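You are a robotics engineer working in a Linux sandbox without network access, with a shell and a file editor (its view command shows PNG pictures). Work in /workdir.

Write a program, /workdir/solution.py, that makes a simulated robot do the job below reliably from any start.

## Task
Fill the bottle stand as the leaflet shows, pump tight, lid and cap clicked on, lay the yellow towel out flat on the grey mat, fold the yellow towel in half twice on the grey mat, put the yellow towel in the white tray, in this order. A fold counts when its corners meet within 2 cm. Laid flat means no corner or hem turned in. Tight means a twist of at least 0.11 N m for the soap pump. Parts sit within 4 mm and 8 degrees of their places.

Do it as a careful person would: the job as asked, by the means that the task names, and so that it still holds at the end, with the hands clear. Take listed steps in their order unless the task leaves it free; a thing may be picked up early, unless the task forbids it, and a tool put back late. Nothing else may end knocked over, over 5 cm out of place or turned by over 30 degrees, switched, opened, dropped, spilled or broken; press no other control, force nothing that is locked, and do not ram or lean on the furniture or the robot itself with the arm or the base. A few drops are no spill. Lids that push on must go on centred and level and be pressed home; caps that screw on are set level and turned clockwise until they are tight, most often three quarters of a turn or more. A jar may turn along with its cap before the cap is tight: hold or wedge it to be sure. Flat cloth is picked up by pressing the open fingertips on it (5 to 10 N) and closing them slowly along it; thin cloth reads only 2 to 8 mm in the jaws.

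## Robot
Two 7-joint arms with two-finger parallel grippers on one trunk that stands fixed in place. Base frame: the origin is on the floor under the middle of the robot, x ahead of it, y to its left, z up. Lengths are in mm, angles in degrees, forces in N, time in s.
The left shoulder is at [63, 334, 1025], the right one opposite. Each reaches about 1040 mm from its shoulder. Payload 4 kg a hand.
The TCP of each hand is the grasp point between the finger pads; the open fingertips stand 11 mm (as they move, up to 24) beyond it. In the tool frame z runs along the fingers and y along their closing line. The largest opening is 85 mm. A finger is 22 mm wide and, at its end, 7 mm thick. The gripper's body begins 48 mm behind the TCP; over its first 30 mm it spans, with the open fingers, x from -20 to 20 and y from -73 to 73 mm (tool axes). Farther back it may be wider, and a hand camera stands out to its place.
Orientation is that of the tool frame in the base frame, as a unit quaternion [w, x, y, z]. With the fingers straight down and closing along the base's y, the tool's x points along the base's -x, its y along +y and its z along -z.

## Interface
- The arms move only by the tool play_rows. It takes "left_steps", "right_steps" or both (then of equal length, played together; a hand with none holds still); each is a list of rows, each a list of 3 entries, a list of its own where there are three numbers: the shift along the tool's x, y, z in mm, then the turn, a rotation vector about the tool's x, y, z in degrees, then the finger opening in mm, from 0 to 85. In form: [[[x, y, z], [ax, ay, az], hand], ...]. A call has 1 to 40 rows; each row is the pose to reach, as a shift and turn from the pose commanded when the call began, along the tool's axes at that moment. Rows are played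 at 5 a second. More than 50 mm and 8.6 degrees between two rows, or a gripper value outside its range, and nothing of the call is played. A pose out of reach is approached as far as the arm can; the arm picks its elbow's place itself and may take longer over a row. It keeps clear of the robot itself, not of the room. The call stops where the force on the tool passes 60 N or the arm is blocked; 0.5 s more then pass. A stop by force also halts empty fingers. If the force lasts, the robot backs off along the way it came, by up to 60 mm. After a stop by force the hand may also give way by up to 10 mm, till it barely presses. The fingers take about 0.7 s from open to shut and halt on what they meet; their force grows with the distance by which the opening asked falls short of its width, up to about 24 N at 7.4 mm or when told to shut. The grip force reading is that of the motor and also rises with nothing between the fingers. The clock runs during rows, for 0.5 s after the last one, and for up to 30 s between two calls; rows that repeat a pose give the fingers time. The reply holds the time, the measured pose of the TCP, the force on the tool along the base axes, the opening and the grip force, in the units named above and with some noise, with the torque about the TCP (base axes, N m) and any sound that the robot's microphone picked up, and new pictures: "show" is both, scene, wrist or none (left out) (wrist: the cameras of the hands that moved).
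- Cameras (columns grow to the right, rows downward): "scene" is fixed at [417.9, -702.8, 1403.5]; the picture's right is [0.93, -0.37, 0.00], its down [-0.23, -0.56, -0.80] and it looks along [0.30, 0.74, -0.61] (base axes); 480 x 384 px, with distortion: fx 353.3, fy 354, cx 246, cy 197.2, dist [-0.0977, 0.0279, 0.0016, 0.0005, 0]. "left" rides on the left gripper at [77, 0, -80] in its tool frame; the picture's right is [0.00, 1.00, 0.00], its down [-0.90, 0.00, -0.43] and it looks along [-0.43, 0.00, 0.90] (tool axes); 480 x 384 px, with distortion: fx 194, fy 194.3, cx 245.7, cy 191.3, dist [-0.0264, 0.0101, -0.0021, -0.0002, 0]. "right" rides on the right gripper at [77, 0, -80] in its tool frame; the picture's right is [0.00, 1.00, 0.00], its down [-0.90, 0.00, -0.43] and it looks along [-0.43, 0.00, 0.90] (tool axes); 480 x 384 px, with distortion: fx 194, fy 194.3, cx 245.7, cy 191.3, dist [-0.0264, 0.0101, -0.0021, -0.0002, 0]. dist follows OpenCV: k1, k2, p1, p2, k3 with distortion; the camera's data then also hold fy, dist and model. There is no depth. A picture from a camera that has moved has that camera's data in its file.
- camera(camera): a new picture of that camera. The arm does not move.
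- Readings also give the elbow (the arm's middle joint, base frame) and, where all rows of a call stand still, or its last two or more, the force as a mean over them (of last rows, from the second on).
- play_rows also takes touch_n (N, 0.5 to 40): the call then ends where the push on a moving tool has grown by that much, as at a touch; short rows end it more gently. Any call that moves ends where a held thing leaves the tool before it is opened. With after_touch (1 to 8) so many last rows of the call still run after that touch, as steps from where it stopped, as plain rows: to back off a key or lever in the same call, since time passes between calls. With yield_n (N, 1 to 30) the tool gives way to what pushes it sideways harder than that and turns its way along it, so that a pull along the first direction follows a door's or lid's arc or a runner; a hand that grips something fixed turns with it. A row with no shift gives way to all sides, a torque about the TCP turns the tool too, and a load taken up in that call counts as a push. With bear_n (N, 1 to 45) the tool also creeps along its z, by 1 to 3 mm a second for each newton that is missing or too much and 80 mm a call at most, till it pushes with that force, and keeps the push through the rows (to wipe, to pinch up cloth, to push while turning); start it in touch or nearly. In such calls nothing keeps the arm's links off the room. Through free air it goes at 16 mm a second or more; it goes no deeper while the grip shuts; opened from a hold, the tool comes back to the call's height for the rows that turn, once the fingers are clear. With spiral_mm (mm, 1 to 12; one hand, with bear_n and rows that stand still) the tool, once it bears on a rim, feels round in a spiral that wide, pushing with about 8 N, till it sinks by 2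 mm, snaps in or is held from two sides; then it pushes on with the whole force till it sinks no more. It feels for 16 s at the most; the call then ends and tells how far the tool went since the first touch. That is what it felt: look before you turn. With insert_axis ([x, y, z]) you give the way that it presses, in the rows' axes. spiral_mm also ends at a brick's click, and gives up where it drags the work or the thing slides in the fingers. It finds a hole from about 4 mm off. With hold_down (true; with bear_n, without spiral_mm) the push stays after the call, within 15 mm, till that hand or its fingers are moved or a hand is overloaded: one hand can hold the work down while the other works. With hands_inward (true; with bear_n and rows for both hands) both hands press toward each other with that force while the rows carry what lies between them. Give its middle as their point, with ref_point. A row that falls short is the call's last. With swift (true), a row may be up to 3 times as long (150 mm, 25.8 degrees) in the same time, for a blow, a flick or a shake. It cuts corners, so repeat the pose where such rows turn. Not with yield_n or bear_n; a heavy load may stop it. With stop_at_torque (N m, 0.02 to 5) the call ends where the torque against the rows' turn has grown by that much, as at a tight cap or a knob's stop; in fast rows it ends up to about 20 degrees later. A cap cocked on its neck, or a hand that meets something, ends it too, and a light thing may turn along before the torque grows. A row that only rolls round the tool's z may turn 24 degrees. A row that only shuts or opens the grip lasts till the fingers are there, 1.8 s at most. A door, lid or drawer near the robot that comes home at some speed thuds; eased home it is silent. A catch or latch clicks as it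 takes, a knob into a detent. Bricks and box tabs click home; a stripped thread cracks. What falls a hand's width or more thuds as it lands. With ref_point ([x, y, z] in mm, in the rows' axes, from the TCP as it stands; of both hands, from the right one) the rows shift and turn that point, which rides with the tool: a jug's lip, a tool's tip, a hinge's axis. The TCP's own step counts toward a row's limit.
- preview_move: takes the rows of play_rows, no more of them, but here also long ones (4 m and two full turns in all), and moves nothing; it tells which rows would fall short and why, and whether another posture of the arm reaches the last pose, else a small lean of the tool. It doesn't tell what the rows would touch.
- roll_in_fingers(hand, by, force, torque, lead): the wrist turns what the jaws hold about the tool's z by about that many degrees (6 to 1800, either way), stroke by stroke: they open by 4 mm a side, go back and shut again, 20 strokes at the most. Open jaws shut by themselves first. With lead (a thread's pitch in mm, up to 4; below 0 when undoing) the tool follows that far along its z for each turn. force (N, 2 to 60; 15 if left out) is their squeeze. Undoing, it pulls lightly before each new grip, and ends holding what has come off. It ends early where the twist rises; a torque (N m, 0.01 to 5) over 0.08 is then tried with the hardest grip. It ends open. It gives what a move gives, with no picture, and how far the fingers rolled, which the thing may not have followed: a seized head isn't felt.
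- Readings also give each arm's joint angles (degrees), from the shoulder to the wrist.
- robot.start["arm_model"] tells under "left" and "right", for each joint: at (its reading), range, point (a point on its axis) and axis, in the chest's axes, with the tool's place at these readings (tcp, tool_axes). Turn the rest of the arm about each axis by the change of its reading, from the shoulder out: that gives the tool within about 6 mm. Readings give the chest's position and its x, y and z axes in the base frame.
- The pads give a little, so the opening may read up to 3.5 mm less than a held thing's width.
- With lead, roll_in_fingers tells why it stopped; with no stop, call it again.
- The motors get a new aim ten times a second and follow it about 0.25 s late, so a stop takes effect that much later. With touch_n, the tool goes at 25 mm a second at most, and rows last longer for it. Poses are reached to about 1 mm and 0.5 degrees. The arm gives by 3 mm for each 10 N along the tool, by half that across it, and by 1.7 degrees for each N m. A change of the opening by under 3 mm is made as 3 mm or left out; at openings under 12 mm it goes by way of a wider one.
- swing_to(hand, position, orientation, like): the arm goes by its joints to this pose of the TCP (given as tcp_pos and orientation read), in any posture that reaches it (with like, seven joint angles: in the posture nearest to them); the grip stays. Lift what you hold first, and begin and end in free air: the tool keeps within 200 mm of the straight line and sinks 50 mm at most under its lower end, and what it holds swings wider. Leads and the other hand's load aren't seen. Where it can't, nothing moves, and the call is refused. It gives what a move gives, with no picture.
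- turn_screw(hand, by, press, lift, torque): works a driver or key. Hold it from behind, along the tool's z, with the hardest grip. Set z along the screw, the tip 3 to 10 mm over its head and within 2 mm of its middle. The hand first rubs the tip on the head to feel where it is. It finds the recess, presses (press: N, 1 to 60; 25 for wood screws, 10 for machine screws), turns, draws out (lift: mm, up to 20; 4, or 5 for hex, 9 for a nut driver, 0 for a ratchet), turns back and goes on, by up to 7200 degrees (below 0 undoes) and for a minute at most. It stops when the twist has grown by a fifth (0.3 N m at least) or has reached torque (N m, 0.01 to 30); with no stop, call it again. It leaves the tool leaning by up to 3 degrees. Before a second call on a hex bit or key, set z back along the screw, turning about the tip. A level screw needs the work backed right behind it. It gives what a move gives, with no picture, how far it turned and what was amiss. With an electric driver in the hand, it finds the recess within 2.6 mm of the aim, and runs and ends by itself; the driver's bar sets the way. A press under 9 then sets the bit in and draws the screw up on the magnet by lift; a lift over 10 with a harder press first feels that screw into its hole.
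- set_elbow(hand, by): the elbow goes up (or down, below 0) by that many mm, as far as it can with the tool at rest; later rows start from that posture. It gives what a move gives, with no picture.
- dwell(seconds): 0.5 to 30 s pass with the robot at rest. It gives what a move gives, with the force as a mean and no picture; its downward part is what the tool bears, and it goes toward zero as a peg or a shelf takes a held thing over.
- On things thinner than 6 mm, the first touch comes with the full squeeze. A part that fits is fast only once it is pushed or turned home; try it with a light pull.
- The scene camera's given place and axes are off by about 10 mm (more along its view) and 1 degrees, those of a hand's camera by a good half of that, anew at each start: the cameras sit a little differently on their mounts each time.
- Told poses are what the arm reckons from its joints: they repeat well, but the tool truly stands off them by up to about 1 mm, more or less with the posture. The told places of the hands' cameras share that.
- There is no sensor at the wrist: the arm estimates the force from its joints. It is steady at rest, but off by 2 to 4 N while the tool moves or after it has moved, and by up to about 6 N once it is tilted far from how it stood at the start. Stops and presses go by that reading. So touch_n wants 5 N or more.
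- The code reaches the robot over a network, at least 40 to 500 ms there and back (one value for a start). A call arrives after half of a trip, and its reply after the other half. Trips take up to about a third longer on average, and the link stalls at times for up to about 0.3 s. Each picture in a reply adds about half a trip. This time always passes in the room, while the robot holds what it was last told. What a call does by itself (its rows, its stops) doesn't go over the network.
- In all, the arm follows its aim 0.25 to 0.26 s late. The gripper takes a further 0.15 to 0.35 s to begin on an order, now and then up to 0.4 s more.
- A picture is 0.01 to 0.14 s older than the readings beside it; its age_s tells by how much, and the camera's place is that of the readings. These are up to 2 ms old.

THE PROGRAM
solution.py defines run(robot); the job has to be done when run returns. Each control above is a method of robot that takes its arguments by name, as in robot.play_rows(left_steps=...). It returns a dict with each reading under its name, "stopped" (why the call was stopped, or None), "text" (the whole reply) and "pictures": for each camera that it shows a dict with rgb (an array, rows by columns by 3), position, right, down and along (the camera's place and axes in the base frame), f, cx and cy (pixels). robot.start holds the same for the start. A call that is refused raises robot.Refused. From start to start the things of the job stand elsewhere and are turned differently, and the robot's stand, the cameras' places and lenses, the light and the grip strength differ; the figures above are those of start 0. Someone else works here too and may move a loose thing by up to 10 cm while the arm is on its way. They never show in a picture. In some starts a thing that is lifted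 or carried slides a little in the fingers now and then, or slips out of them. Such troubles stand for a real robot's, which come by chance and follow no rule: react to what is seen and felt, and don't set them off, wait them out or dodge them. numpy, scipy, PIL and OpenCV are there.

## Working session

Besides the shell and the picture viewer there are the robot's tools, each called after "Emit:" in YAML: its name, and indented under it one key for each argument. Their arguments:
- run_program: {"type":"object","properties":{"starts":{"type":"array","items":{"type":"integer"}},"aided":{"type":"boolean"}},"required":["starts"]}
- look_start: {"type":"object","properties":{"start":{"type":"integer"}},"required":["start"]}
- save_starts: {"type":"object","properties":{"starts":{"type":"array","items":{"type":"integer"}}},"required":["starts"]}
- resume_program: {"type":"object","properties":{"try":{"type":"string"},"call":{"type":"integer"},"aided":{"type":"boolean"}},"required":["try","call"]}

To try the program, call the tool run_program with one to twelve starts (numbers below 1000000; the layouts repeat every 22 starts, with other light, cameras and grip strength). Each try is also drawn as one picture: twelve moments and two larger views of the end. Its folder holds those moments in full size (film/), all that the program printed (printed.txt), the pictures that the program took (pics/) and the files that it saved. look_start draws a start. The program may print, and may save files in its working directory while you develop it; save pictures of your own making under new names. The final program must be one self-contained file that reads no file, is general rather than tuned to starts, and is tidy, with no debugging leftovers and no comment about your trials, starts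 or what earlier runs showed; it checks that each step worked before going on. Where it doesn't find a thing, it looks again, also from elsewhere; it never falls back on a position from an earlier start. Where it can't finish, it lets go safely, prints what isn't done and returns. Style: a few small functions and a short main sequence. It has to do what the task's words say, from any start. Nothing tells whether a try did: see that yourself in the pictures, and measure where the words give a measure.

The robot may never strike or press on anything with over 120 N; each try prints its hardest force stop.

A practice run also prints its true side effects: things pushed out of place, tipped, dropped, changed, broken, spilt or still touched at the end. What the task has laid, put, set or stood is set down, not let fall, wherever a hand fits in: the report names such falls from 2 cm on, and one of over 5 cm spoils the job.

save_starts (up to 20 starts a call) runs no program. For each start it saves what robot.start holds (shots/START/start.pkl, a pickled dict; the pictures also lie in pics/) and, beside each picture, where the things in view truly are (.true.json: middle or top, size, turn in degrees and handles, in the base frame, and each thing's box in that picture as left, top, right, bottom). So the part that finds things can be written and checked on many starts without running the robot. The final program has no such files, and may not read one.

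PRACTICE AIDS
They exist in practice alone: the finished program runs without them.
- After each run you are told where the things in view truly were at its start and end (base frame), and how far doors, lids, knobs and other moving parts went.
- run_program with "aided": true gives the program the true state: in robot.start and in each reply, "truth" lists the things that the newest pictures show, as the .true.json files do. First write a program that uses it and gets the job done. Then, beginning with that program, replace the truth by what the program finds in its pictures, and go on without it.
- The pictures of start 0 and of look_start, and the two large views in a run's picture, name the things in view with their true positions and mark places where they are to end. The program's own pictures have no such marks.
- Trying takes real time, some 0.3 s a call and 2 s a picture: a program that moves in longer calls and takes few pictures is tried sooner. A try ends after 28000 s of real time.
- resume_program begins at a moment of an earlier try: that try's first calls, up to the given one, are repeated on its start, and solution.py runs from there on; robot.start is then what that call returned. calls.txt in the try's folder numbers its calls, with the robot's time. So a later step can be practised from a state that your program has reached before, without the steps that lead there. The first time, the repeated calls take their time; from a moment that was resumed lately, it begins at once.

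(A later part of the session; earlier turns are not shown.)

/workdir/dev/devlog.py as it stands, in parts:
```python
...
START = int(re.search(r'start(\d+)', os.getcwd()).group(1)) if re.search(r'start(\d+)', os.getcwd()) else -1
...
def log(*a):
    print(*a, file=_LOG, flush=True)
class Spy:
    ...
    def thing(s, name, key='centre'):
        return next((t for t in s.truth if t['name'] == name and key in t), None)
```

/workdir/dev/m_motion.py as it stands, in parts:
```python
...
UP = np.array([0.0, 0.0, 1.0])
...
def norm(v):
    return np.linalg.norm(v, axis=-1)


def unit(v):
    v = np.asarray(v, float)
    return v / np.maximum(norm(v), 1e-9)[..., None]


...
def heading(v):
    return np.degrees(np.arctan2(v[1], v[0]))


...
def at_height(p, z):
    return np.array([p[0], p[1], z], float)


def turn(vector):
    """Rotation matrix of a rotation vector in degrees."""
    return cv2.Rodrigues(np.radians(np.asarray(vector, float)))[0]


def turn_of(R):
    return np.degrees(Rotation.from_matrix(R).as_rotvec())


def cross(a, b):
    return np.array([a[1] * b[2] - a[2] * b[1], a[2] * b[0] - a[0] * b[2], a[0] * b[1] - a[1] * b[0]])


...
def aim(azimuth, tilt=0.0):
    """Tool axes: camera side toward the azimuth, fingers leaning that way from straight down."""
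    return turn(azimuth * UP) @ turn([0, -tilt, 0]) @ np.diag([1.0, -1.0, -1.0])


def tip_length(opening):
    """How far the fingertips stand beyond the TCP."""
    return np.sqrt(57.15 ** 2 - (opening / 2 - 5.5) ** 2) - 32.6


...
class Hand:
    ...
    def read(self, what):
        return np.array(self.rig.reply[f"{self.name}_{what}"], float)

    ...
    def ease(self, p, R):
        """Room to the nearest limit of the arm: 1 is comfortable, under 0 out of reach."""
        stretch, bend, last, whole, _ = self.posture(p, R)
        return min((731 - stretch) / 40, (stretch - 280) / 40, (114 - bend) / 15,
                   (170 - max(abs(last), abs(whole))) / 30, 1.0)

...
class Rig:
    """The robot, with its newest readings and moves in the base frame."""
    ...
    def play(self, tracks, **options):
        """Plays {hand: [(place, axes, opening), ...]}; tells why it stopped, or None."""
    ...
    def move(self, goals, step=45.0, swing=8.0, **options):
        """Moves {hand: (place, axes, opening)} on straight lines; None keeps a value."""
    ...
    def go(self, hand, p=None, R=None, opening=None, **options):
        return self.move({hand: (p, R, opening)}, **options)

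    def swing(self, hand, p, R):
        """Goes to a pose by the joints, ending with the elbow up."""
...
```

Emit:
run_program:
  starts: [0,1,3,7,8,9,13,14,15,17,19,20]
  aided: true

```text
start 0: the program ran to its end; ended at 253 s after 148 calls; force stops 0; side effects: none; picture: runs/009_start0/film.png
truly, at the start (base frame, mm): soap bottle middle [667.0, 529.0, 791.0], turned -99.0 degrees; freshener jar middle [548.0, 472.0, 767.0], turned 105.0 degrees; gargle bottle middle [617.0, 323.0, 784.0], turned 79.0 degrees; soap pump middle [675.0, 447.0, 763.0], turned -154.0 degrees; vented lid middle [633.0, 634.0, 749.0], turned 169.0 degrees; dosing cap middle [539.0, 321.0, 752.0], turned -68.0 degrees; yellow towel middle [925.0, -164.0, 758.0], its own corners [[898.0, -189.0, 743.0], [948.0, -261.0, 743.0], [961.0, -50.0, 743.0], [773.0, -96.0, 748.0]], 39% lying open; grey mat top [715.0, 90.0, 744.0], turned -90.0 degrees; white tray top [632.0, -280.0, 744.0], turned -87.0 degrees; pump holder middle [655.0, 410.0, 791.0], turned -90.0 degrees; white tray middle [632.0, -280.0, 752.0], turned -87.0 degrees; bottle stand middle [760.0, 413.0, 753.0], turned -90.0 degrees
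truly, at the end (base frame, mm): soap bottle middle [667.0, 529.0, 791.0], turned -99.0 degrees; freshener jar middle [548.0, 472.0, 767.0], turned 105.0 degrees; gargle bottle middle [617.0, 323.0, 784.0], turned 79.0 degrees; soap pump middle [675.0, 447.0, 763.0], turned -154.0 degrees; vented lid middle [633.0, 634.0, 749.0], turned 169.0 degrees; dosing cap middle [539.0, 321.0, 752.0], turned -68.0 degrees; yellow towel middle [737.0, 53.0, 747.0], its own corners [[594.0, -104.0, 749.0], [882.0, -94.0, 748.0], [888.0, 196.0, 748.0], [590.0, 212.0, 747.0]], 98% lying open; grey mat top [715.0, 90.0, 744.0], turned -90.0 degrees; white tray top [632.0, -280.0, 744.0], turned -87.0 degrees; pump holder middle [655.0, 410.0, 791.0], turned -90.0 degrees; white tray middle [632.0, -280.0, 752.0], turned -87.0 degrees; bottle stand middle [760.0, 413.0, 753.0], turned -90.0 degrees

start 1: the program ran to its end; ended at 249 s after 124 calls; force stops 0; side effects: none; picture: runs/009_start1/film.png
truly, at the start (base frame, mm): soap bottle middle [636.0, 553.0, 791.0], turned 134.0 degrees; freshener jar middle [530.0, 497.0, 767.0], turned -52.0 degrees; gargle bottle middle [659.0, 327.0, 784.0], turned 175.0 degrees; soap pump middle [553.0, 405.0, 752.0], turned -159.0 degrees; vented lid middle [537.0, 605.0, 749.0], turned 24.0 degrees; dosing cap middle [596.0, 326.0, 752.0], turned 9.0 degrees; yellow towel middle [925.0, -183.0, 759.0], its own corners [[901.0, -207.0, 743.0], [941.0, -290.0, 744.0], [1000.0, -63.0, 743.0], [777.0, -116.0, 744.0]], 36% lying open; grey mat top [715.0, 90.0, 744.0], turned -90.0 degrees; white tray top [626.0, -247.0, 744.0], turned -90.0 degrees; pump holder middle [655.0, 410.0, 791.0], turned -90.0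 degrees; white tray middle [626.0, -247.0, 752.0], turned -90.0 degrees; bottle stand middle [760.0, 413.0, 753.0], turned -90.0 degrees
truly, at the end (base frame, mm): soap bottle middle [636.0, 553.0, 791.0], turned 134.0 degrees; freshener jar middle [530.0, 497.0, 767.0], turned -52.0 degrees; gargle bottle middle [659.0, 327.0, 784.0], turned 175.0 degrees; soap pump middle [553.0, 405.0, 752.0], turned -159.0 degrees; vented lid middle [537.0, 605.0, 749.0], turned 24.0 degrees; dosing cap middle [596.0, 326.0, 752.0], turned 9.0 degrees; yellow towel middle [782.0, 92.0, 752.0], its own corners [[662.0, -53.0, 749.0], [840.0, -79.0, 747.0], [900.0, 109.0, 747.0], [662.0, 264.0, 749.0]], 72% lying open; grey mat top [715.0, 90.0, 744.0], turned -90.0 degrees; white tray top [626.0, -247.0, 744.0], turned -90.0 degrees; pump holder middle [655.0, 410.0, 791.0], turned -90.0 degrees; white tray middle [626.0, -247.0, 752.0], turned -90.0 degrees; bottle stand middle [760.0, 413.0, 753.0], turned -90.0 degrees; leaflet middle [1053.0, 334.0, 873.0], turned -89.0 degrees

start 3: the program ran to its end; ended at 254 s after 158 calls; force stops 0; side effects: none; picture: runs/009_start3/film.png
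truly, at the start (base frame, mm): soap bottle middle [681.0, 643.0, 791.0], turned 97.0 degrees; freshener jar middle [547.0, 464.0, 767.0], turned 97.0 degrees; gargle bottle middle [639.0, 309.0, 784.0], turned -121.0 degrees; soap pump middle [632.0, 415.0, 752.0], turned -64.0 degrees; vented lid middle [557.0, 321.0, 749.0], turned -113.0 degrees; dosing cap middle [671.0, 530.0, 752.0], turned 136.0 degrees; yellow towel middle [937.0, -196.0, 757.0], its own corners [[906.0, -217.0, 743.0], [943.0, -298.0, 744.0], [1008.0, -88.0, 743.0], [791.0, -118.0, 744.0]], 40% lying open; grey mat top [715.0, 90.0, 744.0], turned -90.0 degrees; white tray top [637.0, -268.0, 744.0], turned -94.0 degrees; pump holder middle [658.0, 411.0, 791.0], turned -93.0 degrees; white tray middle [637.0, -268.0, 752.0], turned -94.0 degrees; bottle stand middle [760.0, 413.0, 753.0], turned -90.0 degrees
truly, at the end (base frame, mm): soap bottle middle [681.0, 643.0, 791.0], turned 97.0 degrees; freshener jar middle [547.0, 464.0, 767.0], turned 97.0 degrees; gargle bottle middle [638.0, 311.0, 784.0], turned -122.0 degrees; soap pump middle [632.0, 415.0, 752.0], turned -64.0 degrees; vented lid middle [557.0, 321.0, 749.0], turned -113.0 degrees; dosing cap middle [671.0, 530.0, 752.0], turned 136.0 degrees; yellow towel middle [719.0, 74.0, 748.0], its own corners [[561.0, -65.0, 748.0], [849.0, -89.0, 749.0], [872.0, 222.0, 747.0], [577.0, 230.0, 747.0]], 98% lying open; grey mat top [715.0, 90.0, 744.0], turned -90.0 degrees; white tray top [637.0, -268.0, 744.0], turned -94.0 degrees; white tray middle [637.0, -268.0, 752.0], turned -94.0 degrees; pump holder middle [658.0, 411.0, 791.0], turned -93.0 degrees; bottle stand middle [760.0, 413.0, 753.0], turned -90.0 degrees

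start 7: the program ran to its end; ended at 271 s after 140 calls; force stops 0; side effects: none; picture: runs/009_start7/film.png
truly, at the start (base frame, mm): soap bottle middle [535.0, 387.0, 791.0], turned -85.0 degrees; freshener jar middle [692.0, 607.0, 767.0], turned -52.0 degrees; gargle bottle middle [667.0, 321.0, 784.0], turned -94.0 degrees; soap pump middle [665.0, 468.0, 752.0], turned 41.0 degrees; vented lid middle [586.0, 583.0, 749.0], turned 122.0 degrees; dosing cap middle [549.0, 454.0, 752.0], turned 0.0 degrees; yellow towel middle [940.0, -180.0, 759.0], its own corners [[910.0, -195.0, 743.0], [945.0, -278.0, 743.0], [1005.0, -63.0, 744.0], [793.0, -103.0, 746.0]], 36% lying open; grey mat top [715.0, 90.0, 744.0], turned -90.0 degrees; white tray top [640.0, -284.0, 744.0], turned -88.0 degrees; white tray middle [640.0, -284.0, 752.0], turned -88.0 degrees
truly, at the end (base frame, mm): soap bottle middle [535.0, 387.0, 791.0], turned -85.0 degrees; freshener jar middle [692.0, 607.0, 767.0], turned -52.0 degrees; gargle bottle middle [602.0, 345.0, 784.0], turned -99.0 degrees; soap pump middle [665.0, 468.0, 752.0], turned 41.0 degrees; vented lid middle [586.0, 583.0, 749.0], turned 122.0 degrees; dosing cap middle [549.0, 454.0, 752.0], turned 0.0 degrees; yellow towel middle [717.0, 79.0, 748.0], its own corners [[555.0, -60.0, 751.0], [832.0, -94.0, 747.0], [885.0, 219.0, 747.0], [587.0, 245.0, 747.0]], 96% lying open; grey mat top [715.0, 90.0, 744.0], turned -90.0 degrees; white tray top [640.0, -284.0, 744.0], turned -88.0 degrees; white tray middle [640.0, -284.0, 752.0], turned -88.0 degrees; pump holder middle [649.0, 399.0, 791.0], turned -100.0 degrees; bottle stand middle [760.0, 413.0, 753.0], turned -90.0 degrees

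start 8: the program ran to its end; ended at 235 s after 121 calls; force stops 0; side effects: none; picture: runs/009_start8/film.png
truly, at the start (base frame, mm): soap bottle middle [655.0, 498.0, 791.0], turned -90.0 degrees; freshener jar middle [569.0, 585.0, 767.0], turned -96.0 degrees; gargle bottle middle [630.0, 341.0, 784.0], turned -102.0 degrees; soap pump middle [487.0, 556.0, 752.0], turned 155.0 degrees; vented lid middle [567.0, 498.0, 749.0], turned -141.0 degrees; dosing cap middle [536.0, 361.0, 752.0], turned -123.0 degrees; yellow towel middle [943.0, -196.0, 760.0], its own corners [[909.0, -218.0, 743.0], [985.0, -288.0, 743.0], [978.0, -51.0, 744.0], [808.0, -168.0, 743.0]], 35% lying open; grey mat top [715.0, 90.0, 744.0], turned -90.0 degrees; white tray top [637.0, -283.0, 744.0], turned -88.0 degrees; white tray middle [637.0, -283.0, 752.0], turned -88.0 degrees
truly, at the end (base frame, mm): soap bottle middle [655.0, 498.0, 791.0], turned -90.0 degrees; freshener jar middle [569.0, 585.0, 767.0], turned -96.0 degrees; gargle bottle middle [630.0, 341.0, 784.0], turned -102.0 degrees; soap pump middle [487.0, 556.0, 752.0], turned 155.0 degrees; vented lid middle [567.0, 498.0, 749.0], turned -141.0 degrees; dosing cap middle [536.0, 361.0, 752.0], turned -123.0 degrees; yellow towel middle [697.0, 69.0, 755.0], its own corners [[553.0, -73.0, 747.0], [827.0, 27.0, 750.0], [758.0, 109.0, 769.0], [598.0, 197.0, 747.0]], 53% lying open; grey mat top [715.0, 90.0, 744.0], turned -90.0 degrees; white tray top [637.0, -283.0, 744.0], turned -88.0 degrees; white tray middle [637.0, -283.0, 752.0], turned -88.0 degrees; pump holder middle [655.0, 410.0, 791.0], turned -90.0 degrees; bottle stand middle [760.0, 413.0, 753.0], turned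 -90.0 degrees

start 9: the program ran to its end; ended at 230 s after 130 calls; force stops 0; side effects: none; picture: runs/009_start9/film.png
truly, at the start (base frame, mm): soap bottle middle [655.0, 498.0, 791.0], turned -90.0 degrees; freshener jar middle [554.0, 430.0, 767.0], turned -86.0 degrees; gargle bottle middle [674.0, 326.0, 784.0], turned -90.0 degrees; soap pump middle [702.0, 574.0, 752.0], turned 179.0 degrees; vented lid middle [553.0, 353.0, 749.0], turned 106.0 degrees; dosing cap middle [592.0, 547.0, 752.0], turned -88.0 degrees; yellow towel middle [931.0, -183.0, 759.0], its own corners [[890.0, -199.0, 743.0], [958.0, -278.0, 743.0], [970.0, -43.0, 744.0], [800.0, -101.0, 747.0]], 37% lying open; grey mat top [715.0, 90.0, 744.0], turned -90.0 degrees; white tray top [641.0, -293.0, 744.0], turned -92.0 degrees; pump holder middle [655.0, 410.0, 791.0], turned -90.0 degrees; white tray middle [641.0, -293.0, 752.0], turned -92.0 degrees; bottle stand middle [760.0, 413.0, 753.0], turned -90.0 degrees
truly, at the end (base frame, mm): soap bottle middle [655.0, 498.0, 791.0], turned -90.0 degrees; freshener jar middle [554.0, 430.0, 767.0], turned -86.0 degrees; gargle bottle middle [674.0, 326.0, 784.0], turned -90.0 degrees; soap pump middle [702.0, 574.0, 752.0], turned 179.0 degrees; dosing cap middle [592.0, 547.0, 752.0], turned -88.0 degrees; yellow towel middle [806.0, 117.0, 754.0], its own corners [[697.0, -38.0, 752.0], [956.0, 35.0, 743.0], [926.0, 240.0, 769.0], [682.0, 248.0, 750.0]], 66% lying open; leaflet middle [1042.0, 259.0, 873.0], turned -79.0 degrees; bottle stand middle [760.0, 413.0, 753.0], turned -90.0 degrees; pump holder middle [655.0, 410.0, 791.0], turned -90.0 degrees

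start 13: the program ran to its end; ended at 268 s after 138 calls; force stops 0; side effects: none; picture: runs/009_start13/film.png
truly, at the start (base frame, mm): soap bottle middle [733.0, 566.0, 791.0], turned 163.0 degrees; freshener jar middle [637.0, 527.0, 767.0], turned -73.0 degrees; gargle bottle middle [529.0, 321.0, 784.0], turned -83.0 degrees; soap pump middle [633.0, 380.0, 752.0], turned 160.0 degrees; vented lid middle [535.0, 403.0, 749.0], turned -63.0 degrees; dosing cap middle [544.0, 491.0, 752.0], turned -68.0 degrees; yellow towel middle [917.0, -174.0, 758.0], its own corners [[895.0, -190.0, 743.0], [928.0, -275.0, 745.0], [980.0, -52.0, 745.0], [783.0, -84.0, 747.0]], 37% lying open; grey mat top [715.0, 90.0, 744.0], turned -90.0 degrees; white tray top [634.0, -249.0, 744.0], turned -87.0 degrees; white tray middle [634.0, -249.0, 752.0], turned -87.0 degrees; pump holder middle [672.0, 355.0, 791.0], turned -96.0 degrees
truly, at the end (base frame, mm): soap bottle middle [733.0, 566.0, 791.0], turned 163.0 degrees; freshener jar middle [637.0, 527.0, 767.0], turned -73.0 degrees; gargle bottle middle [529.0, 321.0, 784.0], turned -83.0 degrees; soap pump middle [633.0, 380.0, 752.0], turned 160.0 degrees; vented lid middle [535.0, 403.0, 749.0], turned -63.0 degrees; dosing cap middle [544.0, 491.0, 752.0], turned -68.0 degrees; yellow towel middle [718.0, 82.0, 747.0], its own corners [[574.0, -73.0, 748.0], [865.0, -71.0, 749.0], [861.0, 237.0, 747.0], [570.0, 241.0, 750.0]], 98% lying open; grey mat top [715.0, 90.0, 744.0], turned -90.0 degrees; pump holder middle [672.0, 355.0, 791.0], turned -96.0 degrees; white tray middle [634.0, -249.0, 752.0], turned -87.0 degrees; bottle stand middle [760.0, 413.0, 753.0], turned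 -90.0 degrees

start 14: the program ran to its end; ended at 236 s after 124 calls; force stops 0; side effects: none; picture: runs/009_start14/film.png
truly, at the start (base frame, mm): soap bottle middle [716.0, 581.0, 791.0], turned -30.0 degrees; freshener jar middle [602.0, 572.0, 767.0], turned -112.0 degrees; gargle bottle middle [674.0, 338.0, 784.0], turned -87.0 degrees; soap pump middle [641.0, 454.0, 752.0], turned -179.0 degrees; vented lid middle [544.0, 434.0, 749.0], turned -53.0 degrees; dosing cap middle [580.0, 341.0, 752.0], turned 131.0 degrees; yellow towel middle [934.0, -191.0, 760.0], its own corners [[894.0, -226.0, 743.0], [979.0, -285.0, 743.0], [978.0, -50.0, 745.0], [804.0, -179.0, 743.0]], 34% lying open; grey mat top [715.0, 90.0, 744.0], turned -90.0 degrees; white tray top [636.0, -261.0, 744.0], turned -89.0 degrees; pump holder middle [633.0, 431.0, 791.0], turned -95.0 degrees; bottle stand middle [760.0, 413.0, 753.0], turned -90.0 degrees; white tray middle [636.0, -261.0, 752.0], turned -89.0 degrees
truly, at the end (base frame, mm): soap bottle middle [716.0, 581.0, 791.0], turned -30.0 degrees; freshener jar middle [602.0, 572.0, 767.0], turned -112.0 degrees; gargle bottle middle [674.0, 338.0, 784.0], turned -87.0 degrees; soap pump middle [641.0, 454.0, 752.0], turned -179.0 degrees; vented lid middle [544.0, 434.0, 749.0], turned -53.0 degrees; dosing cap middle [580.0, 341.0, 752.0], turned 131.0 degrees; yellow towel middle [781.0, 159.0, 752.0], its own corners [[636.0, 19.0, 747.0], [919.0, 74.0, 747.0], [932.0, 181.0, 746.0], [642.0, 224.0, 747.0]], 67% lying open; grey mat top [715.0, 90.0, 744.0], turned -90.0 degrees; white tray top [636.0, -261.0, 744.0], turned -89.0 degrees; leaflet middle [1015.0, 308.0,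 873.0], turned -82.0 degrees; bottle stand middle [760.0, 413.0, 753.0], turned -90.0 degrees; pump holder middle [633.0, 431.0, 791.0], turned -95.0 degrees

start 15: the program ran to its end; ended at 247 s after 148 calls; force stops 0; side effects: none; picture: runs/009_start15/film.png
truly, at the start (base frame, mm): soap bottle middle [648.0, 523.0, 791.0], turned 113.0 degrees; freshener jar middle [566.0, 438.0, 767.0], turned -88.0 degrees; gargle bottle middle [678.0, 332.0, 784.0], turned -67.0 degrees; soap pump middle [518.0, 513.0, 752.0], turned 130.0 degrees; vented lid middle [493.0, 349.0, 749.0], turned 165.0 degrees; dosing cap middle [568.0, 343.0, 752.0], turned -56.0 degrees; yellow towel middle [923.0, -159.0, 759.0], its own corners [[872.0, -180.0, 743.0], [920.0, -248.0, 743.0], [1024.0, -45.0, 746.0], [814.0, -82.0, 747.0]], 36% lying open; grey mat top [715.0, 90.0, 744.0], turned -90.0 degrees; white tray top [645.0, -245.0, 744.0], turned -90.0 degrees; white tray middle [645.0, -245.0, 752.0], turned -90.0 degrees; pump holder middle [655.0, 410.0, 791.0], turned -90.0 degrees; bottle stand middle [760.0, 413.0, 753.0], turned -90.0 degrees
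truly, at the end (base frame, mm): soap bottle middle [648.0, 523.0, 791.0], turned 113.0 degrees; freshener jar middle [566.0, 438.0, 767.0], turned -88.0 degrees; gargle bottle middle [678.0, 332.0, 784.0], turned -67.0 degrees; soap pump middle [518.0, 513.0, 752.0], turned 130.0 degrees; dosing cap middle [568.0, 343.0, 752.0], turned -56.0 degrees; yellow towel middle [706.0, 90.0, 748.0], its own corners [[561.0, -64.0, 749.0], [853.0, -62.0, 747.0], [844.0, 253.0, 752.0], [549.0, 233.0, 747.0]], 98% lying open; grey mat top [715.0, 90.0, 744.0], turned -90.0 degrees; white tray top [645.0, -245.0, 744.0], turned -90.0 degrees; white tray middle [645.0, -245.0, 752.0], turned -90.0 degrees; pump holder middle [655.0, 410.0, 791.0], turned -90.0 degrees; bottle stand middle [760.0, 413.0, 753.0], turned -90.0 degrees

start 17: the program ran to its end; ended at 248 s after 117 calls; force stops 0; side effects: none; picture: runs/009_start17/film.png
truly, at the start (base frame, mm): soap bottle middle [530.0, 563.0, 791.0], turned 77.0 degrees; freshener jar middle [631.0, 609.0, 767.0], turned -130.0 degrees; gargle bottle middle [645.0, 325.0, 784.0], turned -101.0 degrees; soap pump middle [640.0, 455.0, 752.0], turned -109.0 degrees; vented lid middle [565.0, 410.0, 749.0], turned -90.0 degrees; dosing cap middle [580.0, 324.0, 752.0], turned 136.0 degrees; yellow towel middle [919.0, -212.0, 760.0], its own corners [[880.0, -228.0, 743.0], [949.0, -308.0, 743.0], [981.0, -76.0, 745.0], [789.0, -167.0, 743.0]], 35% lying open; grey mat top [715.0, 90.0, 744.0], turned -90.0 degrees; white tray top [636.0, -281.0, 744.0], turned -93.0 degrees; pump holder middle [655.0, 410.0, 791.0], turned -90.0 degrees; bottle stand middle [760.0, 413.0, 753.0], turned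 -90.0 degrees; white tray middle [636.0, -281.0, 752.0], turned -93.0 degrees
truly, at the end (base frame, mm): soap bottle middle [530.0, 563.0, 791.0], turned 77.0 degrees; gargle bottle middle [645.0, 325.0, 784.0], turned -101.0 degrees; soap pump middle [640.0, 455.0, 752.0], turned -109.0 degrees; vented lid middle [565.0, 410.0, 749.0], turned -90.0 degrees; dosing cap middle [580.0, 324.0, 752.0], turned 136.0 degrees; yellow towel middle [668.0, 143.0, 753.0], its own corners [[510.0, 68.0, 751.0], [797.0, -2.0, 748.0], [806.0, 152.0, 747.0], [558.0, 237.0, 782.0]], 62% lying open; grey mat top [715.0, 90.0, 744.0], turned -90.0 degrees; white tray top [636.0, -281.0, 744.0], turned -93.0 degrees; pump holder middle [655.0, 410.0, 791.0], turned -90.0 degrees; bottle stand middle [760.0, 413.0, 753.0], turned -90.0 degrees; white tray middle [636.0, -281.0, 752.0], turned -93.0 degrees

start 19: the program ran to its end; ended at 259 s after 129 calls; force stops 0; side effects: none; picture: runs/009_start19/film.png
truly, at the start (base frame, mm): soap bottle middle [667.0, 559.0, 791.0], turned -116.0 degrees; freshener jar middle [540.0, 500.0, 767.0], turned -96.0 degrees; gargle bottle middle [671.0, 331.0, 784.0], turned -96.0 degrees; soap pump middle [605.0, 427.0, 752.0], turned -4.0 degrees; vented lid middle [525.0, 411.0, 749.0], turned 173.0 degrees; dosing cap middle [553.0, 327.0, 752.0], turned -105.0 degrees; yellow towel middle [943.0, -173.0, 757.0], its own corners [[919.0, -194.0, 743.0], [947.0, -278.0, 744.0], [1008.0, -65.0, 743.0], [793.0, -105.0, 745.0]], 40% lying open; grey mat top [715.0, 90.0, 744.0], turned -90.0 degrees; white tray top [626.0, -238.0, 744.0], turned -87.0 degrees; white tray middle [626.0, -238.0,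 752.0], turned -87.0 degrees; pump holder middle [655.0, 410.0, 791.0], turned -90.0 degrees
truly, at the end (base frame, mm): soap bottle middle [667.0, 559.0, 791.0], turned -116.0 degrees; freshener jar middle [540.0, 500.0, 767.0], turned -96.0 degrees; gargle bottle middle [671.0, 331.0, 784.0], turned -96.0 degrees; soap pump middle [605.0, 427.0, 752.0], turned -4.0 degrees; vented lid middle [525.0, 411.0, 749.0], turned 173.0 degrees; dosing cap middle [553.0, 327.0, 752.0], turned -105.0 degrees; yellow towel middle [722.0, 122.0, 747.0], its own corners [[595.0, -45.0, 747.0], [885.0, -18.0, 748.0], [849.0, 292.0, 744.0], [561.0, 261.0, 751.0]], 100% lying open; grey mat top [715.0, 90.0, 744.0], turned -90.0 degrees; white tray top [626.0, -238.0, 744.0], turned -87.0 degrees; pump holder middle [655.0, 410.0, 791.0], turned -90.0 degrees; bottle stand middle [760.0, 413.0, 753.0], turned -90.0 degrees; white tray middle [626.0, -238.0, 752.0], turned -87.0 degrees

start 20: the program ran to its end; ended at 273 s after 133 calls; force stops 0; side effects: none; picture: runs/009_start20/film.png
truly, at the start (base frame, mm): soap bottle middle [664.0, 638.0, 791.0], turned -83.0 degrees; freshener jar middle [527.0, 492.0, 767.0], turned -163.0 degrees; gargle bottle middle [520.0, 322.0, 784.0], turned -77.0 degrees; soap pump middle [642.0, 421.0, 752.0], turned -58.0 degrees; vented lid middle [621.0, 497.0, 749.0], turned -159.0 degrees; dosing cap middle [651.0, 317.0, 752.0], turned 21.0 degrees; yellow towel middle [914.0, -174.0, 758.0], its own corners [[890.0, -198.0, 743.0], [932.0, -279.0, 744.0], [967.0, -53.0, 743.0], [771.0, -90.0, 749.0]], 37% lying open; grey mat top [715.0, 90.0, 744.0], turned -90.0 degrees; white tray top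 [640.0, -234.0, 744.0], turned -89.0 degrees; pump holder middle [659.0, 419.0, 791.0], turned -90.0 degrees; white tray middle [640.0, -234.0, 752.0], turned -89.0 degrees; bottle stand middle [760.0, 413.0, 753.0], turned -90.0 degrees
truly, at the end (base frame, mm): soap bottle middle [664.0, 638.0, 791.0], turned -83.0 degrees; freshener jar middle [527.0, 492.0, 767.0], turned -163.0 degrees; gargle bottle middle [520.0, 322.0, 784.0], turned -77.0 degrees; soap pump middle [642.0, 421.0, 752.0], turned -58.0 degrees; vented lid middle [621.0, 497.0, 749.0], turned -159.0 degrees; dosing cap middle [651.0, 317.0, 752.0], turned 21.0 degrees; yellow towel middle [786.0, 164.0, 751.0], its own corners [[736.0, -21.0, 749.0], [915.0, 45.0, 747.0], [873.0, 210.0, 747.0], [600.0, 250.0, 749.0]], 73% lying open; grey mat top [715.0, 90.0, 744.0], turned -90.0 degrees; white tray top [640.0, -234.0, 744.0], turned -89.0 degrees; bottle stand middle [760.0, 413.0, 753.0], turned -90.0 degrees; leaflet middle [1015.0, 384.0, 873.0], turned -88.0 degrees; pump holder middle [659.0, 419.0, 791.0], turned -90.0 degrees; white tray middle [640.0, -234.0, 752.0], turned -89.0 degrees
```

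```bash
cd /workdir
python3 - <<'E'
import glob,json,numpy as np
recs=[]
for f in glob.glob('runs/009_*/log.txt'):
    s=int(f.split('start')[1].split('/')[0])
    for l in open(f):
        if l.startswith('REC'): r=json.loads(l[4:]); r['s']=s; recs.append(r)
for r in recs:
    r['ok']=r['w']>1 and not r['lost'] and not r.get('lost2'); r['tb']=r['tilt']//15*15; r['rb']=abs(r['rel'])//45*45; r['onmat']=r['z']>746
print(len(recs))
for key in ['inset','opening','force','mode','vert','tb','rb','flat','onmat','s']:
    print(key,{v:f"{sum(r['ok'] for r in recs if r[key]==v)}/{sum(1 for r in recs if r[key]==v)}" for v in sorted(set(r[key] for r in recs))})
for m in ['fast','steps','slow']: print(m,np.median([r['dt'] for r in recs if r['mode']==m]))
for v in (0,1): print('vert',v,np.median([np.hypot(*r['slide'][:2]) for r in recs if r['vert']==v and r['tilt']>=20]))
for r in recs:
    if not r['ok']: print(r['s'],r['k'],r['hand'][0],'in',r['inset'],'op',r['opening'],'F',r['force'],r['mode'],r['vert'],'t',r['tilt'],'rel',r['rel'],r['flat'],r['z'],r['w0'],r['w'],r['lost'],r.get('lost2'))
E
f=""; for s in 0 1 3 7 8 9 13 14 15 17 19 20; do f="$f $(ls runs/009_start$s/film/*.png | grep -v wrist | tail -1)"; done; ls runs/009_start1/film; grep -h "leant" runs/009_start*/log.txt | grep -oE "the (left|right) [a-z ]* leant[^|]*" | sort | uniq -c | head -20
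```

```text
154
inset {25: '50/52', 33: '45/49', 42: '50/53'}
opening {32: '41/46', 44: '54/55', 60: '50/53'}
force {5: '39/41', 8: '48/51', 12: '58/62'}
mode {'fast': '48/50', 'slow': '44/49', 'steps': '53/55'}
vert {False: '69/74', True: '76/80'}
tb {0: '27/29', 15: '83/88', 30: '15/15', 45: '17/18', 60: '3/4'}
rb {0: '42/44', 45: '18/19', 90: '44/45', 135: '41/46'}
flat {False: '87/96', True: '58/58'}
onmat {False: '24/29', True: '121/125'}
s {0: '14/14', 1: '9/12', 3: '15/15', 7: '12/14', 8: '11/12', 9: '11/13', 13: '13/13', 14: '12/12', 15: '14/14', 17: '10/11', 19: '12/12', 20: '12/12'}
fast 4.2
steps 4.5
slow 5.1
vert 0 7.481621631409058
vert 1 2.8284271247461903
9 2 l in 33 op 60 F 12 slow True t 25 rel -171 False 747.0 50.3 0.0 False None
9 1 r in 33 op 32 F 12 slow False t 60 rel -163 False 743.0 24.1 0.0 False None
8 3 r in 42 op 32 F 5 slow False t 20 rel 33 False 743.0 2.4 0.8 True None
7 3 l in 33 op 60 F 8 slow True t 0 rel 60 False 743.0 0.0 0.0 False None
7 2 l in 33 op 60 F 8 fast True t 10 rel 152 False 743.0 0.0 0.0 False None
1 2 l in 25 op 32 F 12 steps False t 25 rel 136 False 747.0 2.4 0.8 True None
1 0 r in 42 op 32 F 5 steps False t 25 rel -2 False 747.0 3.2 3.2 False True
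1 2 l in 42 op 32 F 12 fast True t 25 rel 148 False 747.0 0.0 0.0 False None
17 1 r in 25 op 44 F 8 slow False t 55 rel -119 False 743.0 27.9 4.0 True False
00_0s.png
01_25s.png
02_38s.png
03_67s.png
04_81s.png
05_98s.png
06_113s.png
07_137s.png
08_156s.png
09_183s.png
10_212s.png
11_249s.png
```

```bash
cd /workdir
f=""; for s in 1 8 9 14 17 20; do f="$f $(ls runs/009_start$s/film/{02,04,06,08,11}*.png)"; done; python3 - $f <<'E'
import sys,cv2,numpy as np,json
ims=[]
for f in sys.argv[1:]:
    im=cv2.imread(f); h=cv2.cvtColor(im,cv2.COLOR_BGR2HSV); m=(h[...,0]>17)&(h[...,0]<32)&(h[...,1]>170)&(h[...,2]>90)
    ys,xs=np.nonzero(m); cy,cx=(int(np.median(ys)),int(np.median(xs))) if len(ys) else (192,240)
    im=cv2.copyMakeBorder(im,100,100,100,100,0)[cy+30:cy+170,cx+10:cx+190]
    ims.append(cv2.resize(im,None,fx=1.8,fy=1.8,interpolation=cv2.INTER_CUBIC))
cv2.imwrite('viz/a.png',np.vstack([np.hstack(ims[r:r+5]) for r in range(0,len(ims),5)]))
E
python3 - <<'E'
import glob,json,numpy as np
for s in (0,13,19):
  for l in open(f'/workdir/runs/009_start{s}/log.txt'):
    if l.startswith('REC'):
        r=json.loads(l[4:])
        if r['flat']: print(s,r['k'],'in',r['inset'],'op',r['opening'],'t',r['tilt'],'rel',r['rel'],r.get('corner_in_tool'),r['after'],r['open'])
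E
```

```text
0 0 in 42 op 44 t 0 rel -2 [-41.0, 3.0, 7.0] [-6.0, 1.0, 8.0] 0.93
0 2 in 33 op 60 t 15 rel 151 [13.0, -0.0, 23.0] [-14.0, 26.0, 0.0] 0.98
0 0 in 42 op 60 t 25 rel -20 [-37.0, 3.0, -2.0] [2.0, 0.0, 17.0] 0.91
0 1 in 33 op 44 t 25 rel -106 [-6.0, 15.0, 41.0] [7.0, -11.0, 1.0] 1.0
0 2 in 33 op 32 t 25 rel 167 [23.0, -6.0, 37.0] [6.0, 5.0, 0.0] 0.98
0 3 in 33 op 60 t 25 rel 24 [-21.0, 1.0, -4.0] [-1.0, 12.0, 14.0] 0.97
0 0 in 33 op 60 t 0 rel -16 [-29.0, 8.0, 8.0] [2.0, -4.0, 21.0] 0.92
0 2 in 42 op 32 t 15 rel 129 [13.0, -7.0, 45.0] [-1.0, 15.0, 1.0] 0.94
0 1 in 42 op 44 t 25 rel -98 [-7.0, 18.0, 41.0] [9.0, -10.0, 1.0] 1.0
0 0 in 42 op 44 t 25 rel 8 [-47.0, -2.0, 4.0] [-7.0, 0.0, 6.0] 0.93
0 1 in 25 op 60 t 20 rel -111 [2.0, 0.0, 26.0] [13.0, -34.0, 1.0] 1.0
0 0 in 42 op 44 t 0 rel -59 [-20.0, 16.0, 39.0] [-6.0, 1.0, 0.0] 0.94
0 1 in 33 op 44 t 20 rel -105 [-7.0, 12.0, 37.0] [17.0, -34.0, 1.0] 0.98
13 2 in 25 op 32 t 15 rel 75 [-18.0, -1.0, 23.0] [-3.0, 14.0, 0.0] 0.97
13 3 in 42 op 32 t 25 rel 65 [-33.0, -15.0, 31.0] [-14.0, 22.0, 3.0] 0.98
13 2 in 25 op 44 t 25 rel 115 [-6.0, -0.0, 35.0] [-3.0, 16.0, 0.0] 0.96
13 3 in 25 op 60 t 0 rel 19 [-22.0, -3.0, 16.0] [-4.0, -18.0, 25.0] 0.89
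13 3 in 33 op 32 t 25 rel -8 [-28.0, 9.0, 4.0] [-22.0, 18.0, 0.0] 0.99
13 2 in 42 op 32 t 25 rel 127 [10.0, -9.0, 54.0] [5.0, 1.0, 1.0] 0.96
13 0 in 33 op 32 t 0 rel -28 [-30.0, 9.0, 23.0] [-7.0, 5.0, 1.0] 0.94
13 0 in 42 op 32 t 25 rel 6 [-46.0, -7.0, 5.0] [-1.0, -5.0, 1.0] 0.96
13 1 in 33 op 32 t 25 rel -103 [-13.0, 16.0, 42.0] [7.0, -6.0, 0.0] 1.0
13 3 in 33 op 32 t 25 rel 64 [-30.0, -16.0, 39.0] [-4.0, 12.0, 3.0] 0.99
13 1 in 42 op 32 t 25 rel -123 [4.0, 15.0, 48.0] [0.0, -11.0, 2.0] 0.98
19 1 in 42 op 44 t 25 rel -128 [4.0, 16.0, 47.0] [-2.0, -15.0, 0.0] 0.97
19 2 in 25 op 44 t 20 rel 151 [9.0, -1.0, 27.0] [-3.0, 14.0, 0.0] 1.0
19 2 in 33 op 32 t 25 rel 136 [13.0, -2.0, 28.0] [6.0, 16.0, 0.0] 1.0
19 1 in 25 op 44 t 30 rel -115 [2.0, 5.0, 33.0] [2.0, -1.0, 0.0] 0.97
19 2 in 25 op 44 t 25 rel 126 [-0.0, -2.0, 34.0] [10.0, 7.0, 0.0] 0.96
19 1 in 25 op 60 t 30 rel -113 [-7.0, 0.0, 24.0] [8.0, -19.0, 0.0] 0.97
```

View /workdir/viz/a.png

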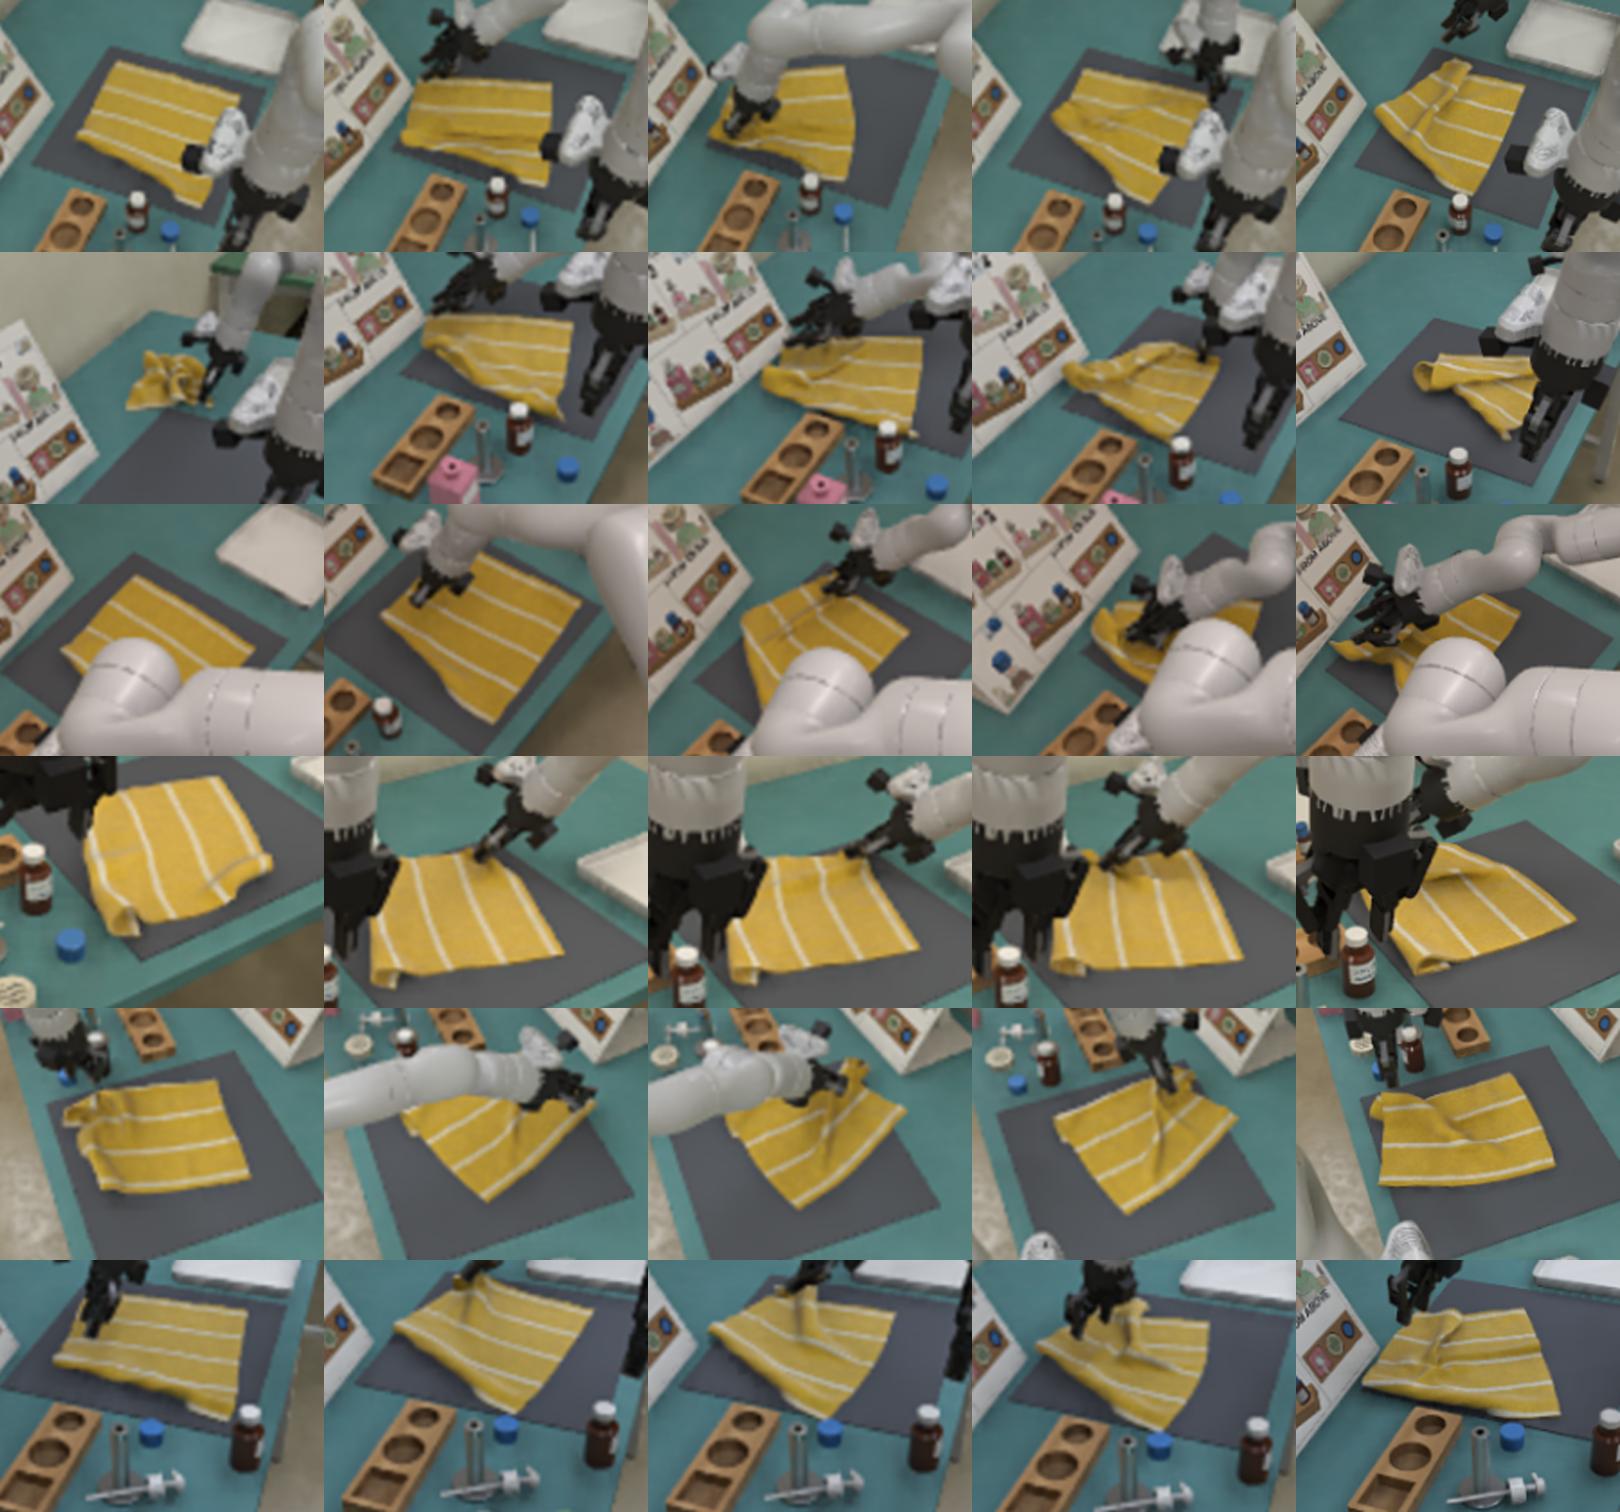

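```bash
cd /workdir
cat > dev/xc.py <<'E'

FAST = dict(step=80, swing=15, swift=True)
def pinch_pose(point, A, opening=0):
    """TCP for which the lowest line of the fingertips lies on the point."""
    return point - A[:, 2] * tip_length(opening) + A[:, 0] * 9 * np.clip(A[2, 0] * 8, -1, 1)

def lean_for(hand, point, az, least=0, want=0.3):
    best = None
    for tilt in range(least, 66, 5):
        A = aim(az, tilt); e = min(hand.ease(pinch_pose(point + h * UP, A, 30), A) for h in (0, 40))
        if e >= want: return A
        if best is None or e > best[0]: best = e, A
    log('no ease', hand.name, point, az, best[0])
    return best[1]

def pinch(rig, goals, opening=44, force=8, lift=30, hover=3):
    rig.move({h: (pinch_pose(p + 40 * UP, A, opening), A, opening) for h, (p, A) in goals.items()}, **FAST)
    rig.move({h: (pinch_pose(p + hover * UP, A, opening), A, opening) for h, (p, A) in goals.items()}, step=15)
    for h in goals:
        rig.play({h: [(h.p, h.R, w) for w in [opening] * 3 + [0, 0]]}, bear_n=force, insert_axis=(-UP @ h.R).tolist())
    if lift: rig.move({h: (h.p + lift * UP, None, None) for h in goals}, step=15)
    log('PINCH', {h.name: float(h.read('width')) for h in goals})
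    return all(h.read('width') > 1 for h in goals)

def truth(robot, tag, cam='right'):
    robot.camera(camera=cam)
    t = robot.thing('yellow towel'); log('TRUTH', tag, t and (np.array(t['own_corners']).astype(int).tolist(), t['lies_open'], t['top_z']))
    return np.array(t['own_corners']) if t else None

def carry(rig, ways, **kw):
    """ways: hand -> [(point, az, tilt)], linear between way points"""
    for h in ways: ways[h] = [(np.array(p, float), a, t) for p, a, t in ways[h]]
    tr = {h: [] for h in ways}; prev = {h: (h.p, h.R) for h in ways}
    for i in range(len(next(iter(ways.values())))):
        seg = {h: (pinch_pose(w[i][0], aim(*w[i][1:])), aim(*w[i][1:])) for h, w in ways.items()}
        n = int(np.ceil(max(max(norm(seg[h][0] - prev[h][0]) / kw.get('step', 30), norm(turn_of(prev[h][1].T @ seg[h][1])) / 8, 1) for h in ways)))
        for h in ways:
            rv = turn_of(prev[h][1].T @ seg[h][1])
            tr[h] += [(prev[h][0] + (seg[h][0] - prev[h][0]) * k / n, prev[h][1] @ turn(rv * k / n), h.opening) for k in range(1, n + 1)]
        prev = seg
    return rig.play(tr)

def release(rig, hands, style='back', opening=44):
    if style == 'press':
        for h in hands: rig.play({h: [(h.p, h.R, w) for w in [0] * 3]}, bear_n=4, insert_axis=(-UP @ h.R).tolist())
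    rig.move({h: (None, None, opening) for h in hands})
    if style == 'up':
        rig.play({h: [(h.p + d * UP, h.R, opening) for d in (15, 40, 80)] for h in hands})
    else:
        rig.play({h: [(h.p - d * h.R[:, 2] + e * UP, h.R, opening) for d, e in ((15, 0), (40, 0), (60, 25), (60, 60))] for h in hands})
E
cat > dev/x4.py <<'E'

def run(robot):
    robot = Spy(robot); rig = Rig(robot); L, R = rig.hands
    V = {0: 0, 3: 1, 9: 2, 13: 3, 15: 4, 19: 5, 20: 6, 10: 7}[START]
    park = {L: (np.array([480., 430, 1000]), aim(0, 10)), R: (np.array([480., -330, 1000]), aim(0, 10))}
    for h in (L, R): rig.swing(h, *park[h])
    def look(tag):
        rig.move({R: ([640, 20, 980], aim(30, 20), 85), L: (*park[L], 85)}, **FAST)
        c = truth(robot, tag); return c, np.array(robot.thing('yellow towel')['centre'])
    def inset(c, k, d=33):
        return at_height(c[k] + d * unit(unit(at_height(c[k - 1] - c[k], 0)) + unit(at_height(c[(k + 1) % 4] - c[k], 0))), 747)
    tw = robot.thing('yellow towel'); c = np.array(tw['own_corners']); cen = np.array(tw['centre'])
    for d in (42, 60):
        P = at_height(c[3] + unit(at_height(cen - c[3], 0)) * d, 745)
        if pinch(rig, {R: (P, lean_for(R, P, heading(P - R.shoulder)))}, opening=48): break
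    carry(rig, {R: [([700, 20, 850], 25, 25), ([580, 190, 790], 30, 20), ([575, 205, 755], 30, 20)]})
    release(rig, [R])
    for attempt in range(3):
        c, cen = look('dragged')
        if attempt and robot.thing('yellow towel')['lies_open'] > 0.95: break
        pairs = [(i, j) for i in range(4) for j in ((i + 1) % 4, (i - 1) % 4) if norm(c[i] - c[j]) > 270]
        i, j = max(pairs, key=lambda p: -max(norm(c[p[0]] - L.shoulder), norm(c[p[1]] - R.shoulder), 880) + 0.3 * (c[p[0]][1] - c[p[1]][1]))
        Pa, Pb = inset(c, i), inset(c, j); W = min(norm(c[i] - c[j]), 312) - 44
        log('pair', i, j, W)
        if not pinch(rig, {L: (Pa, lean_for(L, Pa, heading(Pa - L.shoulder), 15)), R: (Pb, lean_for(R, Pb, heading(Pb - R.shoulder), 15))}):
            release(rig, [L, R]); continue
        way = [(760, 1000, 40), (890, 1065, 50), (900, 1035, 50), (865, 1005, 50), (595, 760, 40), (583, 750, 40)]
        st = carry(rig, {h: [([x, 90 + s * W / 2, z], -s * 20, t) for x, z, t in way] for h, s in ((L, 1), (R, -1))})
        release(rig, [L, R], ['back', 'press'][V % 2])
    # fold 1
    far = sorted(np.argsort(c[:, 0])[2:], key=lambda k: -c[k][1]); near = sorted(np.argsort(c[:, 0])[:2], key=lambda k: -c[k][1])
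    end_tilt = [45, 60][V // 2 % 2]; apex = [110, 80][V // 4]
    goals, ways = {}, {}
    for h, a, b, s in ((L, far[0], near[0], 1), (R, far[1], near[1], -1)):
        P, Q = inset(c, a), inset(c, b); A = lean_for(h, P, -s * 15, 20); goals[h] = (P, A); t0 = np.degrees(np.arcsin(A[2, 0]))
        ways[h] = [(P + (Q - P) * f + z * UP, -s * 15, t0 + (end_tilt - t0) * f) for f, z in ((0.12, 0.5 * apex), (0.35, apex), (0.6, apex), (0.88, 0.5 * apex), (1, 12))]
    pinch(rig, goals, lift=15)
    carry(rig, ways, step=25); truth(robot, 'f1 held', 'left')
    release(rig, [L, R])
    c, cen = look('fold1'); log('F1', [np.round(c[a] - c[b]).tolist() for a, b in zip(far, near)])
    # fold 2
    depth = 165
    lft, rgt = (c[far[0]] + c[near[0]]) / 2, (c[far[1]] + c[near[1]]) / 2
    v = unit(at_height(lft - rgt, 0)); u = cross(v, UP)
    along = [78, 55][V % 2]
    P = at_height(lft + along * u - 28 * v, 753); Q = at_height(rgt + along * u + 28 * v, 753)
    az = heading(v) - 10; A = lean_for(R, P, az, 20); t0 = np.degrees(np.arcsin(A[2, 0]))
    pinch(rig, {R: (P, A)}, opening=[44, 60][V // 2 % 2], force=[8, 12][V // 4], lift=15, hover=5)
    carry(rig, {R: [(P + (Q - P) * f + z * UP, az, t0 + (50 - t0) * f) for f, z in ((0.12, 50), (0.35, 100), (0.6, 100), (0.88, 55), (1, 18))]}, step=25)
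    truth(robot, 'f2 held', 'right')
    release(rig, [R])
    c, cen = look('fold2'); log('F2', np.round(c - c.mean(0)).tolist())
    rig.go(R, [600, -20, 860], aim(20, 25), **FAST); robot.camera(camera='right')
    # carry
    q = c.mean(0); style = V % 4
    if style == 0: P, az, op = q + 75 * u + 120 * v, heading(v), 60
    if style == 1: P, az, op = q + 22 * u + 22 * v, heading(u + v), 85
    if style == 2: P, az, op = q + 125 * u + 122 * v, heading(u + v), 85
    if style == 3: P, az, op = q + 78 * u + 75 * v, heading(u), 85
    P = at_height(P, 755)
    pinch(rig, {R: (P, lean_for(R, P, az, 0))}, opening=op, force=10, lift=30, hover=15)
    rig.go(R, R.p + 150 * UP, step=25); truth(robot, 'lifted', 'scene')
    rig.go(L, [560, 200, 900], aim(-70, 60), **FAST); robot.camera(camera='left')
E
cat dev/m_motion.py dev/devlog.py dev/xc.py dev/x4.py > solution.py
```

```text
(no output)
```

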